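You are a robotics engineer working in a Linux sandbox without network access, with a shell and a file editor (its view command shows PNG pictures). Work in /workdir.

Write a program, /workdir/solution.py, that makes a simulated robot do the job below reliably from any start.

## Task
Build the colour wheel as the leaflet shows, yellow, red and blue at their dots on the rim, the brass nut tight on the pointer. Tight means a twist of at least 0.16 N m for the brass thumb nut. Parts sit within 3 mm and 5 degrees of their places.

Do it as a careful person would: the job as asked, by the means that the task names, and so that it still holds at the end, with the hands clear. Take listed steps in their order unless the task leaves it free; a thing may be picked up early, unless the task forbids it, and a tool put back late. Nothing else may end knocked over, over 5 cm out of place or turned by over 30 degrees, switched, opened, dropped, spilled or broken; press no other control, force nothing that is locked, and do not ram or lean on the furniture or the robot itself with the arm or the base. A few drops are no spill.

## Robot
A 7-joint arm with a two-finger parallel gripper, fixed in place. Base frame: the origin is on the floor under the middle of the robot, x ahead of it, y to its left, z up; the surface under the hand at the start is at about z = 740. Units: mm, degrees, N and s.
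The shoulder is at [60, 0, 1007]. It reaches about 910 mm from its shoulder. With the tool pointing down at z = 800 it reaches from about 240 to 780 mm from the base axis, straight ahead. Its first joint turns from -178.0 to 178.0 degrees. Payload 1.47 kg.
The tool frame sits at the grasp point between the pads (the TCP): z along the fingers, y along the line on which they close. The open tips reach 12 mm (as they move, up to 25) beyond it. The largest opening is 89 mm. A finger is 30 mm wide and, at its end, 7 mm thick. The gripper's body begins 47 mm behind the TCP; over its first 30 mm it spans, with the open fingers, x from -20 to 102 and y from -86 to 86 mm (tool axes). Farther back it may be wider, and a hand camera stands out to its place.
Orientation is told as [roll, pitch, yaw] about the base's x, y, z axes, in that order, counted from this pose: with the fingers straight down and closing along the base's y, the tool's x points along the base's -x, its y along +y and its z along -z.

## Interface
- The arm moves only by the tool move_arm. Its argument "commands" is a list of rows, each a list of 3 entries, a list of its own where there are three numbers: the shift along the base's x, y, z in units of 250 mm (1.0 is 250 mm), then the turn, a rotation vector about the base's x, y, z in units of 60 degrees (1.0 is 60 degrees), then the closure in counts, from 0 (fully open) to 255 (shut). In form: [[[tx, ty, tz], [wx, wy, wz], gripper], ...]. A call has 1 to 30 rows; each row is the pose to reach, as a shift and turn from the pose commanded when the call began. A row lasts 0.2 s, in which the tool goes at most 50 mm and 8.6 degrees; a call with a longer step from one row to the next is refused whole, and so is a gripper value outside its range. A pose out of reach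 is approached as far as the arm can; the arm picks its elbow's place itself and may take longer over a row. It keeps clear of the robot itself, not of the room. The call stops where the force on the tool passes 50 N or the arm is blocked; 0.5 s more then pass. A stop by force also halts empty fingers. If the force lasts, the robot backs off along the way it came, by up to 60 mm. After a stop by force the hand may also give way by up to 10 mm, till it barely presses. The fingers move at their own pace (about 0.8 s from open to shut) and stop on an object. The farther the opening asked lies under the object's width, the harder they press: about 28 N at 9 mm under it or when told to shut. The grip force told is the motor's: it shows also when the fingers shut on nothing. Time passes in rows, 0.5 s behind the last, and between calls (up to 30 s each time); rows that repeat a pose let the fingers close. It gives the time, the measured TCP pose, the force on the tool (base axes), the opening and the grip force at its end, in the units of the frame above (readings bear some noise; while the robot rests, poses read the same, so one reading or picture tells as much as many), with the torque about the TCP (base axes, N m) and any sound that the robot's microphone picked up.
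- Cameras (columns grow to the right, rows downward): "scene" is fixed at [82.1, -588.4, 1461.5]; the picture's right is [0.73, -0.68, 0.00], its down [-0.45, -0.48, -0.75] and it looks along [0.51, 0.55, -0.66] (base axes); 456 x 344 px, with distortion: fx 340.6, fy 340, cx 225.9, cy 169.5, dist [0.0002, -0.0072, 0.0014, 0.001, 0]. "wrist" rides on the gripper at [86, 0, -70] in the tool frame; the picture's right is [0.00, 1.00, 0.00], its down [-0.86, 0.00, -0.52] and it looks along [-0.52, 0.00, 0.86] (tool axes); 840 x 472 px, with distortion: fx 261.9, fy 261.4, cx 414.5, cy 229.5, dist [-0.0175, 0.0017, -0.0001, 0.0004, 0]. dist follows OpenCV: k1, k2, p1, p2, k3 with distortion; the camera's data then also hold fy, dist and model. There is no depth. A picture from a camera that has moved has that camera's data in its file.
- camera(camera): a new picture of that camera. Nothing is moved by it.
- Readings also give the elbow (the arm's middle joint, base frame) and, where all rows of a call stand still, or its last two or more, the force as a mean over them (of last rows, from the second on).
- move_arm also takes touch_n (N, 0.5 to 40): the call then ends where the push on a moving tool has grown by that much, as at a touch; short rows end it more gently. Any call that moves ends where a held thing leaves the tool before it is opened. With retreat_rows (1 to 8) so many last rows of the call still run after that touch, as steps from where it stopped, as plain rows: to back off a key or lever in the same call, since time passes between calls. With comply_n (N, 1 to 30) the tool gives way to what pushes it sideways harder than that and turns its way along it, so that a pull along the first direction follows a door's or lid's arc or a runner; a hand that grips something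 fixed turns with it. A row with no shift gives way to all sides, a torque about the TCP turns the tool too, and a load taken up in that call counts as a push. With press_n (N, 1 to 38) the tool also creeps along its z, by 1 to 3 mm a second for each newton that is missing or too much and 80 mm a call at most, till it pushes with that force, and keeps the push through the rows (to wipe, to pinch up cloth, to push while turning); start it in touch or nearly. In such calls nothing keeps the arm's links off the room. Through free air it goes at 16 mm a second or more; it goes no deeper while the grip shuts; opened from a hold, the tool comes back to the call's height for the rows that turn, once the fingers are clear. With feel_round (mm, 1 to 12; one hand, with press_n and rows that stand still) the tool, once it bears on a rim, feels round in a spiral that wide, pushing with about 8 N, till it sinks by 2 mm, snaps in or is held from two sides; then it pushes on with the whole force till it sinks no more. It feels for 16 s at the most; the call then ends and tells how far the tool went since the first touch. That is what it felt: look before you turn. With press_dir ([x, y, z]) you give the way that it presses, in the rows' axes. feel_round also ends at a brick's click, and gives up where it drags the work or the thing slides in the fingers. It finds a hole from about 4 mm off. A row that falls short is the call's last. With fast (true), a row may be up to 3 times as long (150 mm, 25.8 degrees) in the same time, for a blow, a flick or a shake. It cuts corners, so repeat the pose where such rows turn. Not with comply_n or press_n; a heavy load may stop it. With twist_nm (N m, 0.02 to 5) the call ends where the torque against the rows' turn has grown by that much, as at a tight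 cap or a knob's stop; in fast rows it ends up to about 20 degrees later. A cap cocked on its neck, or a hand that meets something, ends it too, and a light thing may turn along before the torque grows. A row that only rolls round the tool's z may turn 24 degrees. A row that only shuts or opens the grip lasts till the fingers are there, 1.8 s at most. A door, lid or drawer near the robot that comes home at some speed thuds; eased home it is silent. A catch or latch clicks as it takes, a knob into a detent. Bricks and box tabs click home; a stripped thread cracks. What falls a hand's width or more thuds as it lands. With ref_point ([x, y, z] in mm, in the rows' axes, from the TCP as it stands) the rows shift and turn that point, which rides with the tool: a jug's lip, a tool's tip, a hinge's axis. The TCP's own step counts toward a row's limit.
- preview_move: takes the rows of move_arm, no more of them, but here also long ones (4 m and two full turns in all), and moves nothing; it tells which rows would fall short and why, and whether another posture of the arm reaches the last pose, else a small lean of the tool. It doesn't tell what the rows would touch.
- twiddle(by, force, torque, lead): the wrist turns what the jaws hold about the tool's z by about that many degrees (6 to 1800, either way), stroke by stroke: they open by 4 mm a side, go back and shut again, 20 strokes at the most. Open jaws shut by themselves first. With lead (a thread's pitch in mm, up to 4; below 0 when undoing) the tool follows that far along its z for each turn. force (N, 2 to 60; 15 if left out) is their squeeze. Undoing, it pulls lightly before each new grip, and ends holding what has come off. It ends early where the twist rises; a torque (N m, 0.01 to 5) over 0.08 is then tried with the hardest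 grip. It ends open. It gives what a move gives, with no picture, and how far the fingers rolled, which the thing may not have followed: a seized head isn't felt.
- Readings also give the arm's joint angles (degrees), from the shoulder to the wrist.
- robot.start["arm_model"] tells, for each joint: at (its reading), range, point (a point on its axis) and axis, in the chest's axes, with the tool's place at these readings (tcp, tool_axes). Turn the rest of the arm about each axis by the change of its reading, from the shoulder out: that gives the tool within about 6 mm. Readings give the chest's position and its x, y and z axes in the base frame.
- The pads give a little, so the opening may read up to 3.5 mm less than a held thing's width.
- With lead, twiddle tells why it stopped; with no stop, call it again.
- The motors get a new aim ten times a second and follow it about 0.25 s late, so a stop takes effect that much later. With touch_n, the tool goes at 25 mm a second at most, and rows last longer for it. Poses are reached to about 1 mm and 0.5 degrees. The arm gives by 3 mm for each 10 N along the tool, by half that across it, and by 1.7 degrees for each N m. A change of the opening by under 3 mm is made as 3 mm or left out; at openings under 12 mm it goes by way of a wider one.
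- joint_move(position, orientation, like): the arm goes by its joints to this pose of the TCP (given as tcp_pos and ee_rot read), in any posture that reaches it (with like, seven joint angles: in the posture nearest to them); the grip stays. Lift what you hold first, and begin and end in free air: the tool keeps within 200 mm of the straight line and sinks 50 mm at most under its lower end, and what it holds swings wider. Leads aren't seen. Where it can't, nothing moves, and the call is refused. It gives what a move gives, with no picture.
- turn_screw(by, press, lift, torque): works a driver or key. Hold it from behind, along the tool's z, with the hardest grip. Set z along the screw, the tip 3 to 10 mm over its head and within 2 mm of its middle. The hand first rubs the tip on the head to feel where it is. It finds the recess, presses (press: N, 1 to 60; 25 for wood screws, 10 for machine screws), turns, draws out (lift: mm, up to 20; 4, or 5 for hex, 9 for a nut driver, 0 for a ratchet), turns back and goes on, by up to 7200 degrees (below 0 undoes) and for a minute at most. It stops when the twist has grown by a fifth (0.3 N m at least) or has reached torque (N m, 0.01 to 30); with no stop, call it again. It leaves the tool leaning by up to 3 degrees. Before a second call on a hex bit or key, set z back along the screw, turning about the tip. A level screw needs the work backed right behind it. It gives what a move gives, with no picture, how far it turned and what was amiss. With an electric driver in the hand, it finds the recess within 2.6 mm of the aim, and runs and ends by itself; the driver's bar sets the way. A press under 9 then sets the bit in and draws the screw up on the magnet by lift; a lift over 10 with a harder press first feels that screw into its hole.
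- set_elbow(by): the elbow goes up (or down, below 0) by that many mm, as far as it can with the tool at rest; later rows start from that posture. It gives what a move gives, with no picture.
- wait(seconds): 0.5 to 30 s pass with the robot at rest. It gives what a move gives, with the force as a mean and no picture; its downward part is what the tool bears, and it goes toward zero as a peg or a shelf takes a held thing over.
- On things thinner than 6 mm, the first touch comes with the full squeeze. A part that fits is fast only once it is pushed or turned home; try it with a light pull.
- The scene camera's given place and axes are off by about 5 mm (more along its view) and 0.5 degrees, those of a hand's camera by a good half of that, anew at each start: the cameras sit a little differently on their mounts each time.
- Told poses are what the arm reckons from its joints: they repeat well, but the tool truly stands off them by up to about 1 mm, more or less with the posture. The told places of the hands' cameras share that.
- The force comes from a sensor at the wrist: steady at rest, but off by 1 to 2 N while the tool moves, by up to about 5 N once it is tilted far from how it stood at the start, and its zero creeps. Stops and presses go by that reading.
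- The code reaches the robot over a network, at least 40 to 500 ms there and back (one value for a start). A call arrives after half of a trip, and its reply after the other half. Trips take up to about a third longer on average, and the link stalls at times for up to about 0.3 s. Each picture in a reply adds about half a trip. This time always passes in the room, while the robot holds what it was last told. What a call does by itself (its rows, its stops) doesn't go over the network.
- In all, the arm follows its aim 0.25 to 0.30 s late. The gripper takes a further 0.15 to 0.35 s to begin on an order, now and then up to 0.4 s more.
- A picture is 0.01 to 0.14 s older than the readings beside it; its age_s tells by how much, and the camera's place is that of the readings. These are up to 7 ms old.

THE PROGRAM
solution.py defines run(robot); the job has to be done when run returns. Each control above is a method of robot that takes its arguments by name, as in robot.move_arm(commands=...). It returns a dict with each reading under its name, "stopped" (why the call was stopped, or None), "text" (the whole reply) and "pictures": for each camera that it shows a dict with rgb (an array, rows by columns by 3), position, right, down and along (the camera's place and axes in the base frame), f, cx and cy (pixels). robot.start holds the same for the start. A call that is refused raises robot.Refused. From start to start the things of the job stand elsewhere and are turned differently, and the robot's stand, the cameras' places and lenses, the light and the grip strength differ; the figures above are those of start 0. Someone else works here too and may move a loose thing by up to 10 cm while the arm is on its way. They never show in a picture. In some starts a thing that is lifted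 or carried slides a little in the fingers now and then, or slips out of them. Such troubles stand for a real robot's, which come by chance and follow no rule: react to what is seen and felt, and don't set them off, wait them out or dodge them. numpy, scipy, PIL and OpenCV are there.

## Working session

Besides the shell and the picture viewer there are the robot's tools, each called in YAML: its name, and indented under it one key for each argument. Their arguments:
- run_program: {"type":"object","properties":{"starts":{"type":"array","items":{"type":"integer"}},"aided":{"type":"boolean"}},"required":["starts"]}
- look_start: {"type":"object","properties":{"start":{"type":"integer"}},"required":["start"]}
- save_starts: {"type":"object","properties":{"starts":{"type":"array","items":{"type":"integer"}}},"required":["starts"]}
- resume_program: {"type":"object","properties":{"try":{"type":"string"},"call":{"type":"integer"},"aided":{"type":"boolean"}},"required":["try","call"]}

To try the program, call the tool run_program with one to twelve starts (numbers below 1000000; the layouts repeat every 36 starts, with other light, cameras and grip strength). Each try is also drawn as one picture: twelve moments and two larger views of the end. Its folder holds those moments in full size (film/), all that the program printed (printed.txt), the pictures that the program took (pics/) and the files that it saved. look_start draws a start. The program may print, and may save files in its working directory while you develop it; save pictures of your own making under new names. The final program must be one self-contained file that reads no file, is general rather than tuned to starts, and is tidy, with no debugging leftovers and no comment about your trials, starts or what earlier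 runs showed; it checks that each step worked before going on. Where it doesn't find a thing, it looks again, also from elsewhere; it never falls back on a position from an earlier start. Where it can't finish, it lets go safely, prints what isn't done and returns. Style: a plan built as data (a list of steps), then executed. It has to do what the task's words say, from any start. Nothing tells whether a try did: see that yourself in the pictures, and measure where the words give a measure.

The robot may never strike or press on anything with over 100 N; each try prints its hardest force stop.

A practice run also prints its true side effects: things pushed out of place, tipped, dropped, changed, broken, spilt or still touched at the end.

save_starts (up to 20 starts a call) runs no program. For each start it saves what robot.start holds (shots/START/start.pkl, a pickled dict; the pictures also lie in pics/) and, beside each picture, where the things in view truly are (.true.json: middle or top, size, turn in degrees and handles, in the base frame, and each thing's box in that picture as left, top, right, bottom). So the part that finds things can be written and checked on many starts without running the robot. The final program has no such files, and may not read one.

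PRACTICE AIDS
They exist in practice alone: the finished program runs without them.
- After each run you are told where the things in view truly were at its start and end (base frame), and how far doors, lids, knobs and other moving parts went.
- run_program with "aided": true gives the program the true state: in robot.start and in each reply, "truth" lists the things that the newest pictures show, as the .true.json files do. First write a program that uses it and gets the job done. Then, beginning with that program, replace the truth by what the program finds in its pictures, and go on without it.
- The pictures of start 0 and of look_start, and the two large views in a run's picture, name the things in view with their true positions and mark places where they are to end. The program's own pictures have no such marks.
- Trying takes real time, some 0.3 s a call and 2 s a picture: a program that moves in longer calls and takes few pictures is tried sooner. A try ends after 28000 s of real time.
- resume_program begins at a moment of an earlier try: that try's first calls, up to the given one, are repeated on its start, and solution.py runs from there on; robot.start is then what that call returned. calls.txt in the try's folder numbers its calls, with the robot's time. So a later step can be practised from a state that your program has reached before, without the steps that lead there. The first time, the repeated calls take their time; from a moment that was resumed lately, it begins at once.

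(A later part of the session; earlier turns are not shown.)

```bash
    solids = [np.r_[prism(arc(12.6, LOBES), -6.3, 5.7, 3), arc(11.7, LOBES, 6.5), ring(7, 7.7, 16)],
              prism(ring(7, 0, 32), -13, -6.3)]
    outline = ring(13)
    rests = ([turn(Z * angle) @ turn(Y * pitch) for pitch in (0, 180) for angle in (0, 22)]
             + [turn(Z * angle) @ turn(Y * 90) for angle in range(0, 360, 30)])
    symmetries = [turn(Z * angle) for angle in range(0, 360, 45)]
    holds = {0: (0, -3.5), 10: (0, -3), 19: (0, -2), 30: (-2.5, -3.5), 60: (2.5, 2), 90: (5, 0),
             120: (3, -6.5)}
    width, seat, entry = 25.0, shift(z=29 + 8 + 13), Disc.POST_HEIGHT - 29 - 8

    def edges(self, view, pose, fine):
        sets = [unhidden(view, pose, outline_edges(view, pose, solid, self.image(view, fine)),
                         view.stencil(self.silhouette(view, pose, [other])))
                for solid, other in (self.solids, self.solids[::-1])]
        if fine:
            sets.append(self.hole_edges(view, pose, 4.0, -13))
        return sets
EOF
python - <<'EOF'
p='/workdir/src/b_pictures.py';s=open(p).read()
s=s.replace('''def curve_edges(view, pose, points, tangents, outward, image):
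    """Edges along a curve of a model."""''','''def curve_edges(view, pose, points, outward, image):
    """Edges along a level curve of a model."""''')
s=s.replace("points + 0.2 * tangents","points + 0.2 * np.cross(outward, Z)")
s=s.replace("(miss / 0.6)","(miss / 0.75)")
open(p,'w').write(s)
p='/workdir/src/a_geometry.py';s=open(p).read()
s=s.replace("150 < length(wrist) < 632","142 < length(wrist) < 638")
s=s.replace('''def posture(tool):''','''def distance_to(boxes, points):
    """The least distance between some boxes and some points."""
    boxes, points = np.array(boxes, float), points[:, None]
    gaps = np.maximum(boxes[..., 0] - points, points - boxes[..., 1]).clip(0)
    return length(gaps).min(initial=np.inf)


def posture(tool):''')
open(p,'w').write(s)
EOF
cat > src/e_bench.py <<'EOF'


# ---------------------------------------------------------------- what is where

class Bench:
    """The poses of the board, the disc and the parts, kept up to date from pictures."""

    def __init__(self):
        self.board, self.disc = Board(), Disc()
        self.board_pose = self.disc_pose = None
        parts = [Segment(name) for name in PAINTS] + [Sleeve(), Pointer(), Nut()]
        self.parts = {part.name: part for part in parts}
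        self.cradles = np.empty((0, 3))

    def seat_of(self, part):
        return self.disc_pose @ part.seat

    def cover(self, view, extra=()):
        """A mask of the seated parts and of some more (part, pose)."""
        things = [(part, part.pose) for part in self.parts.values() if part.seated] + list(extra)
        return view.stencil([piece for part, pose in things
                             for piece in part.silhouette(view, pose)], 1)

    def move_disc(self, pose):
        for part in self.parts.values():
            if part.seated:
                part.pose = pose @ inverse(self.disc_pose) @ part.pose
        self.disc_pose = pose

    def track_disc(self, view, extra=()):
        """Fits the disc anew near its last place. Returns whether it is there."""
        for stages in (FROM_NEARBY, FROM_AFAR):
            fit = fit_pose(self.disc, [view], self.disc_pose, (5, 5, 0.3, 0.15, 0.15, 2), stages,
                           blind=self.cover(view, extra))
            if fit.quality > 0.6:
                self.move_disc(fit.pose)
                return True
        return False

    def find_disc(self, view):
        """Looks for the disc all over a view. Returns whether it is there."""
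        if self.disc_pose is not None and self.track_disc(view):
            return True
        guess = self.disc.sighting(view, Chart((600, 0, TABLE_HEIGHT + 32), (400, 650), 3))
        if guess is None:
            return False
        fit = fit_pose(self.disc, [view], guess, (5, 5, 3, 0.3, 0.3, 3))
        if fit.quality > 0.5:
            self.move_disc(fit.pose)
        return fit.quality > 0.5

    def calibrate(self, views):
        """Fits the disc, and the error of the camera's mount, which it returns."""
        def place(x, view):
            error = view.camera @ inverse(nudged(np.eye(4), x[6:])) @ inverse(view.camera)
            return error @ nudged(self.disc_pose, x[:6])

        spread = (10, 10, 10, 0.3, 0.3, 3) + (3, 3, 3, 0.4, 0.4, 0.4)
        x, quality = fit_model(self.disc, views, place, spread, FROM_AFAR + FROM_NEARBY)
        if quality < 0.75:
            raise Setback("the pictures of the disc do not agree")
        mount = nudged(np.eye(4), x[6:])
        for view in views:
            view.camera = view.camera @ mount
        self.disc_pose = nudged(self.disc_pose, x[:6])
        level = shift(*self.disc_pose[:3, 3]) @ turn(Z * heading(self.disc_pose[:3, 0]))
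        self.board_pose = fit_pose(self.board, views, level @ Board.UNDER_DISC,
                                   (10, 10, 0.01, 0.001, 0.001, 2)).pose
        return mount

    def best_fit(self, part, views, guesses):
        """The best of the fits from several guesses that leave the part on the bench."""
        fits = [fit_pose(part, views, guess, (8, 8, 8, 5, 5, 15)) for guess in guesses]
        heights = [apply(inverse(self.board_pose) @ fit.pose, part.cloud)[:, 2].min() for fit in fits]
        fits = [fit for fit, height in zip(fits, heights) if -18 < height < 80]
        return max(fits, key=lambda fit: fit.quality, default=Fit(None, 0.0))

    def search(self, part, views, chart):
        """Looks for a part all over a chart. Returns whether it is there."""
        places = sorted((place for view in views for place in part.sightings(view, chart)),
                        key=lambda place: -place[0])
        for score, place in places[:5]:
            fit = self.best_fit(part, views, [place @ rest for rest in part.rests])
            if score > 0.3 and fit.quality > 0.62:
                part.pose = fit.pose
                return True
        return False

    def track(self, part, views):
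        """Fits a part anew at or near its last place. Returns whether it is there."""
        level = shift(*part.pose[:3, 3]) @ turn(Z * heading(part.pose[:3, 0]))
        fit = self.best_fit(part, views, [part.pose] + [level @ rest for rest in part.rests])
        if fit.quality > 0.62:
            part.pose = fit.pose
            return True
        del views[:-1]
        return self.search(part, views, Chart(part.pose[:3, 3], (170, 170), 1.5))

    def measure_seated(self, part, view):
        """The fit of a part that is taken to be at its seat, in the frame of that seat."""
        above = [other for other in self.parts.values()
                 if other.seated and other.seat[2, 3] > part.seat[2, 3] + 1]
        blind = view.stencil([piece for other in above
                              for piece in other.silhouette(view, other.pose)], 2)
        seat, was_seated = self.seat_of(part), part.seated
        part.seated = True
        fit = fit_pose(part, [view], seat, (part.play, part.play, 3, 2, 2, 10), blind=blind)
        part.seated = was_seated
        return Fit(inverse(seat) @ fit.pose, fit.quality)

    def obstacles(self, without=None):
        """Points on all that the hand must not meet, bar the level ground."""
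        clouds = [apply(part.pose, part.cloud) for part in self.parts.values()
                  if part.pose is not None and part is not without]
        if without is not self.parts["pointer"]:
            clouds.append(self.cradles)
        return np.concatenate(clouds + [apply(self.disc_pose, self.disc.cloud),
                                        apply(self.board_pose, self.board.outline),
                                        apply(self.board_pose, self.board.surroundings)])

    def heights(self, points):
        """How far points are above the board or the table."""
        local = apply(inverse(self.board_pose), points)
        return local[:, 2] + Board.THICKNESS * np.any(abs(local[:, :2]) > Board.HALF_SIZE, 1)

    def free_spots(self, part):
        """Level places with room for a part, the nearest first."""
        spots = np.array([(x, y, -Board.THICKNESS * (x < -Board.HALF_SIZE[0]))
                          for x in (-290, -245, -70, -10, 50) for y in range(-360, 361, 45)])
        spots = apply(self.board_pose, spots)
        others = self.obstacles(part)[:, :2]
        spots = [spot for spot in spots
                 if length(others - spot[:2]).min() > max(part.radius + 15, 50)
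                 and 290 < length((spot - SHOULDER)[:2]) < 600]
        return sorted(spots, key=lambda spot: length(spot - part.pose[:3, 3]))


# ---------------------------------------------------------------- choosing grasps and ways

Transfer = namedtuple("Transfer", "pose grasp goal final")      # final: the goal is the seat

APPROACH_GAP, RELEASE_GAP = 19, 12      # how much wider than a part the fingers open
LOOK, HOVER, RETREAT = 110, 32, 70      # how far the tool stands back from a grasp


class Planner:
    """Chooses grasps and ways that are in reach and clear of the bench."""

    def __init__(self, bench):
        self.bench = bench
        self.failed = []        # poses of the tool that led to a setback

    def clearance(self, tool, boxes, obstacles):
        local = apply(inverse(tool), obstacles)
        return distance_to(boxes, local[length(local + 100 * Z) < 260])

    def strain(self, tool, opening, obstacles, back):
        """The cost of going to a pose from so far back along the tool; infinite if it can't be."""
        tilt = angle_between(tool[:3, 2], -Z)
        if tilt > 66 or abs(tool[2, 1]) > 0.55:
            return np.inf
        poses = [tool, tool @ shift(z=-back)]
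        joints = [posture(pose) for pose in poses]
        if None in joints:
            return np.inf
        boxes = finger_boxes(opening) + BODY_BOXES
        extremes = apply(tool, np.concatenate([corners(box) for box in boxes]))
        room = min(self.clearance(pose, boxes, obstacles) for pose in poses)
        if room < 1.5 or self.bench.heights(extremes).min() < 0:
            return np.inf
        roll, stretch = abs(joints[0][6]), 90 - min(joints[0][3], joints[1][3])
        return (0.02 * tilt + 0.4 * max(7 - room, 0) + 0.002 * roll + 0.03 * max(roll - 125, 0)
                + 0.05 * max(stretch - 25, 0)
                + 3 * sum(rows_needed(tool, pose) < 3.5 for pose in self.failed))

    def cheapest(self, part, tool, goals, most_lean, poses):
        """The best (pose, grasp, goal) that takes a part from one of its poses to one of the goals."""
        obstacles, spin_now = self.bench.obstacles(part), to_polar(tool)[5]
        options = [(0.08 * lean + (abs(spin) in part.poor_spins)
                    + 0.004 * abs(to_polar(pose @ grasp)[5] - spin_now), pose, grasp)
                   for lean, spin, grasp in part.grasps if lean <= most_lean for pose in poses]
        best, least = None, np.inf
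        for cost, pose, grasp in sorted(options, key=lambda option: option[0]):
            if cost < least:
                cost += self.strain(pose @ grasp, part.width + APPROACH_GAP, obstacles, LOOK)
            for goal in goals if cost < least else ():
                total = cost + 0.003 * abs(to_polar(pose @ grasp)[5] - to_polar(goal @ grasp)[5])
                if total < least:
                    total += self.strain(goal @ grasp, part.width + RELEASE_GAP, obstacles, RETREAT)
                if total < least:
                    best, least = (pose, grasp, goal), total
        return best

    def resting_places(self, part):
        """Batches of poses in which a part can be put down: upright first, then lying."""
        for rest in [np.eye(4)] + [turn(Y * 90)] * part.can_lie:
            lift = shift(z=-apply(rest, part.cloud)[:, 2].min())
            for spot in self.bench.free_spots(part)[:18:3]:
                yield [shift(*spot) @ lift @ turn(Z * angle) @ rest for angle in range(0, 360, 30)]

    def transfer(self, part, tool):
        """How to take a part to its seat, or else to a place from which that is easier."""
        poses = [part.pose @ symmetry for symmetry in part.symmetries]
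        seats = [self.bench.seat_of(part) @ symmetry for symmetry in part.symmetries]
        choice = self.cheapest(part, tool, seats, 10, poses)
        if choice:
            return Transfer(*choice, True)
        for goals in self.resting_places(part):
            choice = self.cheapest(part, tool, goals, 180, poses)
            if choice:
                return Transfer(*choice, False)
        raise Setback(f"there is no room to take hold of the {part.name}")

    def way(self, start, goal, opening, part=None, grip=None):
        """The poses of a move that keeps low but clear, with a part held at grip in the tool frame."""
        if length((goal - start)[:2, 3]) < 12 and rows_needed(start, shift(*(start - goal)[:3, 3]) @ goal) < 2.5:
            return line(start, goal)
        boxes = finger_boxes(opening) + BODY_BOXES
        extremes = np.concatenate([corners(box) for box in boxes])
        if part:
            load = apply(grip, part.cloud)
            extremes = np.r_[extremes, load]
            boxes.append(np.c_[load.min(0), load.max(0)])
        obstacles = self.bench.obstacles(part)
        first, last = to_polar(start), to_polar(goal)
        for height, bow in ((52, 0), (88, 0), (52, 0.7), (88, 0.7), (125, 0), (125, 1)):
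            def at(share):
                values = first + (last - first) * share
                values[1] -= bow * max(values[1] - 430, 0) * np.sin(np.pi * share)
                pose = from_polar(*values)
                lowest = apply(pose, extremes)[:, 2].min() - self.bench.board_pose[2, 3]
                return shift(z=max(height - lowest, 0)) @ pose

            probes = [at(share) for share in np.linspace(0, 1, 13)]
            rows = 12 * max(map(rows_needed, probes, probes[1:]))
            probes = [at(share) for share in np.linspace(0, 1, int(2 * rows) + 2)]
            if all(self.clearance(pose, boxes, obstacles) > 7 and posture(pose) for pose in probes):
                break
        return line(start, at(0)) + [at(share) for share in eased(rows)] + line(at(1), goal)
EOF
python - <<'EOF'
p='/workdir/src/a_geometry.py';s=open(p).read()
s=s.replace('''SHOULDER = np''','''TABLE_HEIGHT = 740.0
SHOULDER = np''')
open(p,'w').write(s)
p='/workdir/src/d_arm.py';s=open(p).read()
s=s.replace('''    def feel(self''','''    def settle(self, goal):
        """Goes straight to the goal and takes out what the arm is left off by."""
        self.move(line(self.pose, goal))
        for _ in range(2):
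            if length(difference(goal, self.pose)[:2]) > 0.2:
                self.move([goal])

    def feel(self''')
s=s.replace('''    def look(self):''','''    def raise_elbow(self):
        """Brings the elbow back up if it has wandered to a side."""
        joints = posture(self.pose)
        if joints and (abs(self.joints[2]) > 40 or abs(self.joints[6] - joints[6]) > 15):
            pose = self.pose
            self.swing_to(pose)
            self.move(line(self.pose, pose))

    def look(self):''')
open(p,'w').write(s)
EOF
cat > src/f_job.py <<'EOF'


# ---------------------------------------------------------------- the job

ATTEMPTS = 8
# Where to try again, in mm from the aim, when a part lands on a rim.
PECKS = np.r_[np.zeros((2, 3)), ring(0.8, 0, 6), arc(1.7, range(30, 390, 45))]


def overhead(x, y):
    """The tool pose from which the camera looks nearly straight down on a place from high up."""
    tool = turn(-Y * 25) @ turn(Z * 180) @ DOWN
    return shift(*(np.array([x, y, TABLE_HEIGHT + 410]) - (tool @ CAMERA)[:3, 3])) @ tool


def facing(target, spin):
    """The upright tool pose from which the camera sees a place clear of the fingers."""
    tool = from_polar(heading(target - SHOULDER), 0, 0, 0, 0, spin)
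    return shift(*(target - apply(tool, (40, 0, 190)))) @ tool


class Job:
    """The steps of the plan. Each one raises Setback unless it is seen to have worked."""

    def __init__(self, robot):
        self.arm, self.bench = Arm(robot), Bench()
        self.planner = Planner(self.bench)
        self.held = self.grip = None        # the part in the hand and its pose in the tool frame

    def travel(self, goal):
        self.arm.move(self.planner.way(self.arm.pose, goal, self.arm.opening, self.held, self.grip))

    def back_off(self, distance):
        self.arm.move(line(self.arm.pose, self.arm.pose @ shift(z=-distance)))

    # ---- looking

    def get_bearings(self):
        """Finds the disc, measures the camera's mount on it and then finds the parts."""
        arm, bench = self.arm, self.bench
        arm.mount, bench.disc_pose = np.eye(4), None
        arm.grip(0)
        for x, y in ((520, 0), (520, 250), (520, -250), (430, 0)):
            arm.swing_to(overhead(x, y))
            arm.move([overhead(x, y)])
            views = [arm.look()]
            if bench.find_disc(views[0]):
                break
        else:
            raise Setback("the disc is not in sight")
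        x, y, _ = centre = bench.disc_pose[:3, 3]
        bench.board_pose = bench.disc_pose @ Board.UNDER_DISC
        for pose in (overhead(x - 80, y + 260), overhead(x - 80, y - 260),
                     facing(centre, 100), facing(centre, -100)):
            self.travel(pose)
            views.append(arm.look())
        arm.mount = bench.calibrate(views)
        self.find_parts(views[:3])
        pointer = bench.parts["pointer"].pose
        if pointer is not None:
            bench.cradles = apply(pointer, corners(((-44, -36, 36, 44), (-14, 0, 14), (-8, 0))))

    def find_parts(self, views):
        chart = Chart(apply(self.bench.board_pose, (-90, 0, 6)), (320, 640), 2)
        for part in self.bench.parts.values():
            if not part.seated and not any(self.bench.search(part, some, chart)
                                           for some in [views] + [[view] for view in views]):
                part.pose = None

    def survey(self, variant):
        """Finds the disc and the loose parts again, from a different side with each variant."""
        arm = self.arm
        arm.grip(0)
        x, y, _ = self.bench.board_pose[:3, 3] + arc(60 * (variant > 0), [130 * variant])[0]
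        views = []
        for offset in (0, 260, -260):
            self.travel(overhead(x - 110, y + offset))
            arm.raise_elbow()
            views.append(arm.look())
        if not any(self.bench.find_disc(view) for view in views):
            raise Setback("the disc is not in sight")
        self.find_parts(views)

    def is_seated(self, part, view):
        """Whether a view shows the part at its seat; if so, it counts as seated from now on."""
        if not self.bench.track_disc(view, [(part, self.bench.seat_of(part))]):
            return False
        offset, quality = self.bench.measure_seated(part, view)
        rise = (apply(offset, part.cloud) - part.cloud)[:, 2]
        part.seated = quality > 0.55 and abs(rise).max() < 3.5 and length(offset[:2, 3]) < 2.5
        if part.seated:
            part.pose = self.bench.seat_of(part) @ turn(Z * heading(offset[:3, 0]))
        return part.seated

    # ---- handling

    def approach(self, part):
        """Brings the open fingers just short of a part, measuring it on the way."""
        arm, views = self.arm, []
        arm.grip(part.width + APPROACH_GAP)
        transfer = self.planner.transfer(part, arm.pose)
        for distance in (LOOK, HOVER, HOVER, HOVER, HOVER):
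            self.travel(transfer.pose @ transfer.grasp @ shift(z=-distance))
            if distance == LOOK:
                arm.raise_elbow()
            views.append(arm.look())
            part.pose = transfer.pose
            if not self.bench.track(part, views):
                raise Setback(f"the {part.name} is no longer where it was seen")
            tool = arm.pose @ shift(z=distance)
            if distance == HOVER and len(views) > 1 and rows_needed(part.pose @ transfer.grasp, tool) < 0.2 * 5 \
                    and length((part.pose @ transfer.grasp - tool)[:3, 3]) < 6:
                return transfer._replace(pose=part.pose)
            transfer = self.planner.transfer(part, arm.pose)
        raise Setback(f"the {part.name} does not keep its place")

    def take(self, part, transfer):
        arm, tool = self.arm, transfer.pose @ transfer.grasp
        self.planner.failed.append(tool)
        arm.move(line(arm.pose, tool @ shift(z=-22)))
        arm.feel(tool, 3)
        if length(difference(tool, arm.pose)[:3]) > 3:
            raise Setback(f"the fingers met something beside the {part.name}")
        x, _, z = apply(inverse(arm.pose), tool[:3, 3])
        arm.grip(0)
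        if abs(arm.opening - part.width) > 2.5:
            raise Setback(f"the fingers missed the {part.name}")
        self.held, self.grip = part, shift(x, 0, z) @ inverse(transfer.grasp)
        self.planner.failed.pop()

    def check_hold(self):
        if abs(self.arm.opening - self.held.width) > 3:
            raise Setback(f"the {self.held.name} has slipped out of the fingers")

    def release(self):
        part, self.held = self.held, None
        part.pose = self.arm.pose @ self.grip
        self.arm.grip(part.width + RELEASE_GAP)
        self.back_off(RETREAT)

    def put_down(self, goal):
        """Sets the held part on the table or the board."""
        tool = goal @ inverse(self.grip)
        self.travel(shift(z=15) @ tool)
        self.check_hold()
        self.arm.feel(shift(z=-3) @ tool, 1.5, 3)
        self.release()

    def measure_grip(self, view, spread, stages):
        fit = fit_pose(self.held, [view], view.tool @ self.grip, spread, stages, view.tool[:3, :3])
        return Fit(inverse(view.tool) @ fit.pose, fit.quality)

    def sight(self, sure_of_depth):
        """Measures the held part and the disc in one picture."""
        self.check_hold()
        view = self.arm.look()
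        fit = self.measure_grip(view, (1.5, 0.3, 0.1, 0.3, 1.5, 4), FROM_NEARBY)
        if not sure_of_depth:
            free = self.measure_grip(view, (5, 0.3, 5, 0.3, 10, 15), FROM_AFAR)
            change, free_change = difference(fit.pose, self.grip), difference(free.pose, self.grip)
            if abs(change[0]) > 1.3 or abs(free_change[2]) > 2.2 or fit.quality < free.quality - 0.3:
                fit = free
        if fit.quality < 0.5:
            raise Setback(f"the {self.held.name} has shifted in the fingers")
        self.grip = fit.pose
        if not self.bench.track_disc(view, [(self.held, view.tool @ self.grip)]):
            raise Setback("the disc is no longer where it was seen")

    def insert(self, part, goal):
        """Lowers the held part into its pocket or on to the post."""
        arm, place = self.arm, inverse(self.bench.disc_pose) @ goal

        def tool_at(height, offset=(0, 0, 0)):
            return self.bench.disc_pose @ shift(*offset) @ place @ shift(z=height) @ inverse(self.grip)

        def height():
            return (inverse(self.bench.disc_pose @ place) @ arm.pose @ self.grip)[2, 3]

        for _ in range(3):
            self.travel(tool_at(part.entry + 10))
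            self.sight(False)
            step = difference(tool_at(part.entry + 10), arm.pose)
            if length(step[:3]) < 4 and length(step[3:]) < 4:
                break
        if self.planner.strain(tool_at(0), part.width + RELEASE_GAP,
                               self.bench.obstacles(part), RETREAT) == np.inf:
            raise Setback(f"the {part.name} sits too much askew in the fingers")
        for number, offset in enumerate(PECKS):
            arm.settle(tool_at(part.entry + 2.5, offset))
            met = arm.feel(tool_at(max(part.entry - 8, -1.5), offset), 1)
            self.check_hold()
            if height() < part.entry - 3.5:
                break
            if number == 0:
                self.grip = shift(z=height() - part.entry + 0.3) @ self.grip
                arm.move(line(arm.pose, shift(z=4) @ arm.pose))
                self.sight(True)
        else:
            raise Setback(f"the {part.name} does not go in")
        if height() > 1.5:
            arm.feel(shift(z=-height() - 1) @ arm.pose, 2.5, 5)

    def install(self, name):
        part = self.bench.parts[name]
        if part.pose is None:
            raise Setback(f"the {name} is not in sight")
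        for _ in range(4):
            transfer = self.approach(part)
            self.take(part, transfer)
            if transfer.final:
                break
            self.put_down(transfer.goal)
        else:
            raise Setback(f"the {name} does not come to lie well")
        self.insert(part, transfer.goal)
        self.release()
        if not self.is_seated(part, self.arm.look()):
            raise Setback(f"the {name} is not down on its seat")
EOF
cat > x_run.py <<'EOF'
ORDER=[f"{s} {c}" for s in("large","pale") for c in("blue","red","yellow","green","purple","orange")]+["sleeve","pointer"]
def run(robot):
    job=Job(robot);job.get_bearings()
    for n in ORDER: job.install(n);print(n,'ok',robot.n)
EOF
cat > dev_trace.py <<'EOF'


# ======== development tracing
np.set_printoptions(precision=2,suppress=True,linewidth=200)
_tf=open('trace.txt','w')
def T(*a): print(*a,file=_tf,flush=True)
def _pv(p): return None if p is None else np.r_[p[:3,3],heading(p[:3,0]),angle_between(p[:3,2],Z)]
def _wrap(cls,name,fn):
    old=getattr(cls,name)
    def new(self,*a,**k):
        r=old(self,*a,**k);fn(self,r,*a,**k);return r
    setattr(cls,name,new)
_wrap(Bench,'best_fit',lambda s,r,part,views,g:T('   fit',part.name,len(views),_pv(r.pose),round(r.quality,2)))
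_wrap(Bench,'track_disc',lambda s,r,*a:T('   disc',r,_pv(s.disc_pose)))
_wrap(Bench,'calibrate',lambda s,r,*a:T('calib',difference(r,np.eye(4)),_pv(s.disc_pose),_pv(s.board_pose)))
_wrap(Bench,'measure_seated',lambda s,r,part,v:T('  seated?',part.name,difference(r.pose,np.eye(4)),round(r.quality,2),'rise',abs((apply(r.pose,part.cloud)-part.cloud)[:,2]).max().round(1)))
_wrap(Planner,'transfer',lambda s,r,part,t:T('  plan',part.name,r.final,'lean',round(angle_between(r.grasp[:3,2],-Z)),'spin',round(heading(-r.grasp[:3,0])),to_polar(r.pose@r.grasp).round(),to_polar(r.goal@r.grasp).round()))
_wrap(Job,'measure_grip',lambda s,r,*a:T('   grip',difference(r.pose,s.grip),round(r.quality,2)))
_wrap(Arm,'feel',lambda s,r,goal,*a:T('  feel',r,'off',-difference(goal,s.pose)[:3],'F',s._reply['force'],'call',getattr(s.robot,'n',0)))
_wrap(Arm,'settle',lambda s,r,goal:T('  settle',-difference(goal,s.pose)))
_wrap(Arm,'read',lambda s,r,*a:setattr(s,'_reply',r))
_wrap(Arm,'swing_to',lambda s,r,*a:T('  swing',s.joints))
_wrap(Job,'take',lambda s,r,*a:T('  took',s.arm.opening,s.arm.joints,'t',s.arm._reply['t']))
_si=Setback.__init__
Setback.__init__=lambda s,m:(_si(s,m),T('SETBACK',m))[0]
EOF
./mk.sh x_run.py dev_trace.py dev_tail.py
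cat > t9.py <<'EOF'
from lib import *
from tr import *
exec(open('dev_trace.py').read().replace("open('trace.txt','w')","sys.stdout"))
for run,i in(('008_start3',3),('008_start30',30)):
    vs=logviews(run);job=Job(type('R',(),{'start':start(i)}));b=job.bench
    t=time.time();b.find_disc(vs[0]);b.calibrate(vs);job.find_parts(vs[:3]);print(time.time()-t)
    for n in [f"{s} {c}" for s in("large","pale") for c in("blue","red","yellow","green","purple","orange")]+["sleeve","pointer","nut"]:
        p=b.parts[n];t=time.time();tr=job.planner.transfer(p,vs[-1].tool);t1=time.time()
        w=job.planner.way(tr.pose@tr.grasp,shift(z=p.entry+10)@tr.goal@tr.grasp,p.width,p,inverse(tr.grasp));print('     ',round(t1-t,2),round(time.time()-t1,2),len(w),max(q[2,3] for q in w).round(),max(map(rows_needed,w,w[1:])).round(2))
        p.pose=b.seat_of(p);p.seated=True
EOF
python t9.py | cut -c1-150 | awk '/^  plan/{printf "%s",$0;next}{print}' | tail -48
```

```text
1321 solution.py
   fit pointer 3 [ 608.31 -183.05  761.08   -0.02    0.21] 0.89
   fit nut 3 [ 406.88 -200.59  751.5    72.9    92.15] 0.84
6.606445550918579
  plan large blue True lean 0 spin 180 [-34. 470. 786.  -0.  -1. -63.] [  9. 473. 802.  -0.  -0. 111.]      0.07 0.1 53 874.0 0.95
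  plan large red True lean 0 spin 180 [ 35. 616. 785.   0.   0. -35.] [ -11.  477.  802.    0.   -0. -108.]      0.04 0.05 33 874.0 0.94
  plan large yellow False lean 19 spin 75 [ 33. 760. 790.  -4. -19.  -9.] [ 37. 582. 789.   3. -19.   8.]      0.27 0.01 14 842.0 0.78
  plan large green True lean 0 spin 180 [ 44. 297. 776.  -0.  -0.  26.] [  8. 570. 802.  -0.  -0.  52.]      0.05 0.02 23 838.0 0.8
  plan large purple True lean 0 spin 0 [-23. 668. 786.  -0.   0. -67.] [ -1. 418. 801.   0.  -0.   1.]      0.05 0.06 28 874.0 0.88
  plan large orange True lean 0 spin 180 [-48. 505. 781.   4.  -5. -36.] [-10. 573. 802.   0.  -0. -50.]      0.04 0.02 21 843.0 0.86
  plan pale blue True lean 0 spin 75 [  14.  325.  777.   -1.    0. -106.] [  4. 493. 802.   0.  -0.  11.]      0.1 0.04 29 838.0 0.91
  plan pale red True lean 10 spin -135 [-26. 743. 788.  -3. -10. -15.] [ -6. 494. 804.  -9.  -4. -69.]      0.09 0.05 22 876.0 0.83
  plan pale yellow True lean 0 spin 90 [-27. 555. 786.  -1.  -0. -63.] [ -1. 565. 802.   0.  -0. -89.]      0.15 0.03 16 838.0 0.81
  plan pale green True lean 10 spin 180 [ -7. 267. 779.   9.   3. -74.] [  4. 543. 804.  -8.   5.  56.]      0.17 0.08 38 878.0 0.93
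  plan pale purple True lean 0 spin -90 [ 48. 449. 776.   0.  -1.  27.] [ -1. 467. 802.   0.  -0. -89.]      0.17 0.06 41 838.0 0.93
  plan pale orange True lean 10 spin -45 [  21.  724.  788.    8.   -7. -128.] [ -5. 543. 804. -10.   2.  80.]      0.09 0.15 46 883.0 0.95
  plan sleeve True lean 0 spin 0 [ 18. 226. 775.  -1.   0. -45.] [ -1. 516. 808.   0.  -0. -29.]      0.09 0.03 20 870.0 0.78
  plan pointer True lean 0 spin 0 [-18. 578. 784.  -0.  -0.  18.] [ -1. 516. 828.   0.  -0.  91.]      0.01 0.1 26 864.0 0.88
  plan nut False lean 90 spin 0 [-30. 401. 771.   3.   1.  56.] [-33. 349. 772.  -0.  -0.  33.]      0.23 0.01 14 833.0 0.71
calib [-2.54 -2.85 -1.8   0.08  0.3  -0.07] [575.39  -9.03 771.63   0.02   0.14] [597.16  -8.82 748.62   0.01   0.  ]
   fit large yellow 3 [ 662.62  382.52  758.2  -109.27    0.18] 0.97
   fit pale yellow 3 [ 552.45 -253.69  759.38    0.06    0.79] 0.96
   fit large orange 3 [ 449.44 -404.11  758.52   46.97    0.9 ] 0.89
   fit pale orange 3 [706.53 212.93 758.76  75.96   0.95] 0.95
   fit large red 3 [562.51 356.42 758.1   -0.06   0.28] 0.89
   fit pale red 3 [ 723.49 -329.58  759.62 -155.85    1.32] 0.93
   fit large purple 3 [ 675.78 -454.    757.84  145.27   10.44] 0.93
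   fit pale purple 3 [531.62 254.02 758.67 -98.37   2.09] 0.94
   fit large blue 3 [ 562.51 -373.94  758.97    0.1     0.52] 0.95
   fit pale blue 3 [ 281.09  258.52  748.96 -141.25    0.71] 0.95
   fit large green 3 [ 426.98  424.49  756.32 -101.11    8.46] 0.96
   fit pale green 3 [ 443.7  -220.81  759.28   38.9     0.34] 0.93
   fit sleeve 3 [422.41 215.56 749.63 178.08  94.55] 0.85
   fit pointer 3 [ 607.44 -181.84  760.95    0.01    0.56] 0.85
   fit nut 3 [ 359.3  -283.47  750.74  172.87   91.93] 0.78
5.898150682449341
  plan large blue True lean 0 spin 180 [-37. 627. 786.   0.   1.  37.] [  9. 472. 801.  -0.  -0. 111.]      0.09 0.06 33 874.0 0.94
  plan large red True lean 0 spin 180 [ 35. 616. 785.   0.   0. -35.] [ -11.  476.  801.   -0.   -0. -109.]      0.05 0.06 33 873.0 0.94
  plan large yellow True lean 10 spin -165 [  32.  712.  787.    8.   -6. -127.] [ -1. 616. 804.  -3.   9.  16.]      0.08 0.04 29 844.0 0.9
  plan large green True lean 0 spin 0 [ 49. 559. 783.  -7.  -5.  29.] [   8.  569.  801.   -0.   -0. -128.]      0.1 0.06 47 845.0 0.95
  plan large purple False lean 19 spin 0 [-37. 765. 788.   9. -13.   0.] [-56. 441. 780. -11. -16. -34.]      0.24 0.02 60 922.0 0.74
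  plan large orange True lean 0 spin 0 [-46. 561. 785.   1.  -0. -87.] [ -9. 572. 801.  -0.  -0. 129.]      0.09 0.08 57 838.0 0.95
  plan pale blue True lean 0 spin -15 [ 49. 340. 776.  -0.   1. -26.] [  4. 492. 801.  -0.  -0. -79.]      0.14 0.03 27 838.0 0.92
  plan pale red True lean 10 spin 180 [ -27.  739.  789.    6.   -7. -129.] [  -6.  493.  803.    9.   -4. -114.]      0.08 0.02 54 913.0 0.69
  plan pale yellow True lean 0 spin 90 [-27. 554. 786.  -0.  -1. -63.] [ -1. 564. 801.  -0.  -0. -89.]      0.16 0.03 16 838.0 0.81
  plan pale green True lean 0 spin 90 [-30. 443. 786.   0.   0. -21.] [  4. 541. 801.  -0.  -0. -34.]      0.15 0.05 21 873.0 0.81
  plan pale purple True lean 0 spin -90 [ 28. 535. 785.   2.  -1. -37.] [ -1. 466. 801.  -0.  -0. -89.]      0.18 0.04 23 838.0 0.89
  plan pale orange True lean 0 spin 180 [ 18. 680. 786.   1.  -1.  58.] [ -5. 542. 801.  -0.  -0. -55.]      0.23 0.07 34 838.0 0.92
SETBACK there is no room to take hold of the sleeveTraceback (most recent call last):
  File "/workdir/t9.py", line 8, in <module>
    p=b.parts[n];t=time.time();tr=job.planner.transfer(p,vs[-1].tool);t1=time.time()
                                  ~~~~~~~~~~~~~~~~~~~~^^^^^^^^^^^^^^^
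  File "<string>", line 11, in new
  File "/workdir/src/e_bench.py", line 212, in transfer
    raise Setback(f"there is no room to take hold of the {part.name}")
lib.Setback: there is no room to take hold of the sleeve
```

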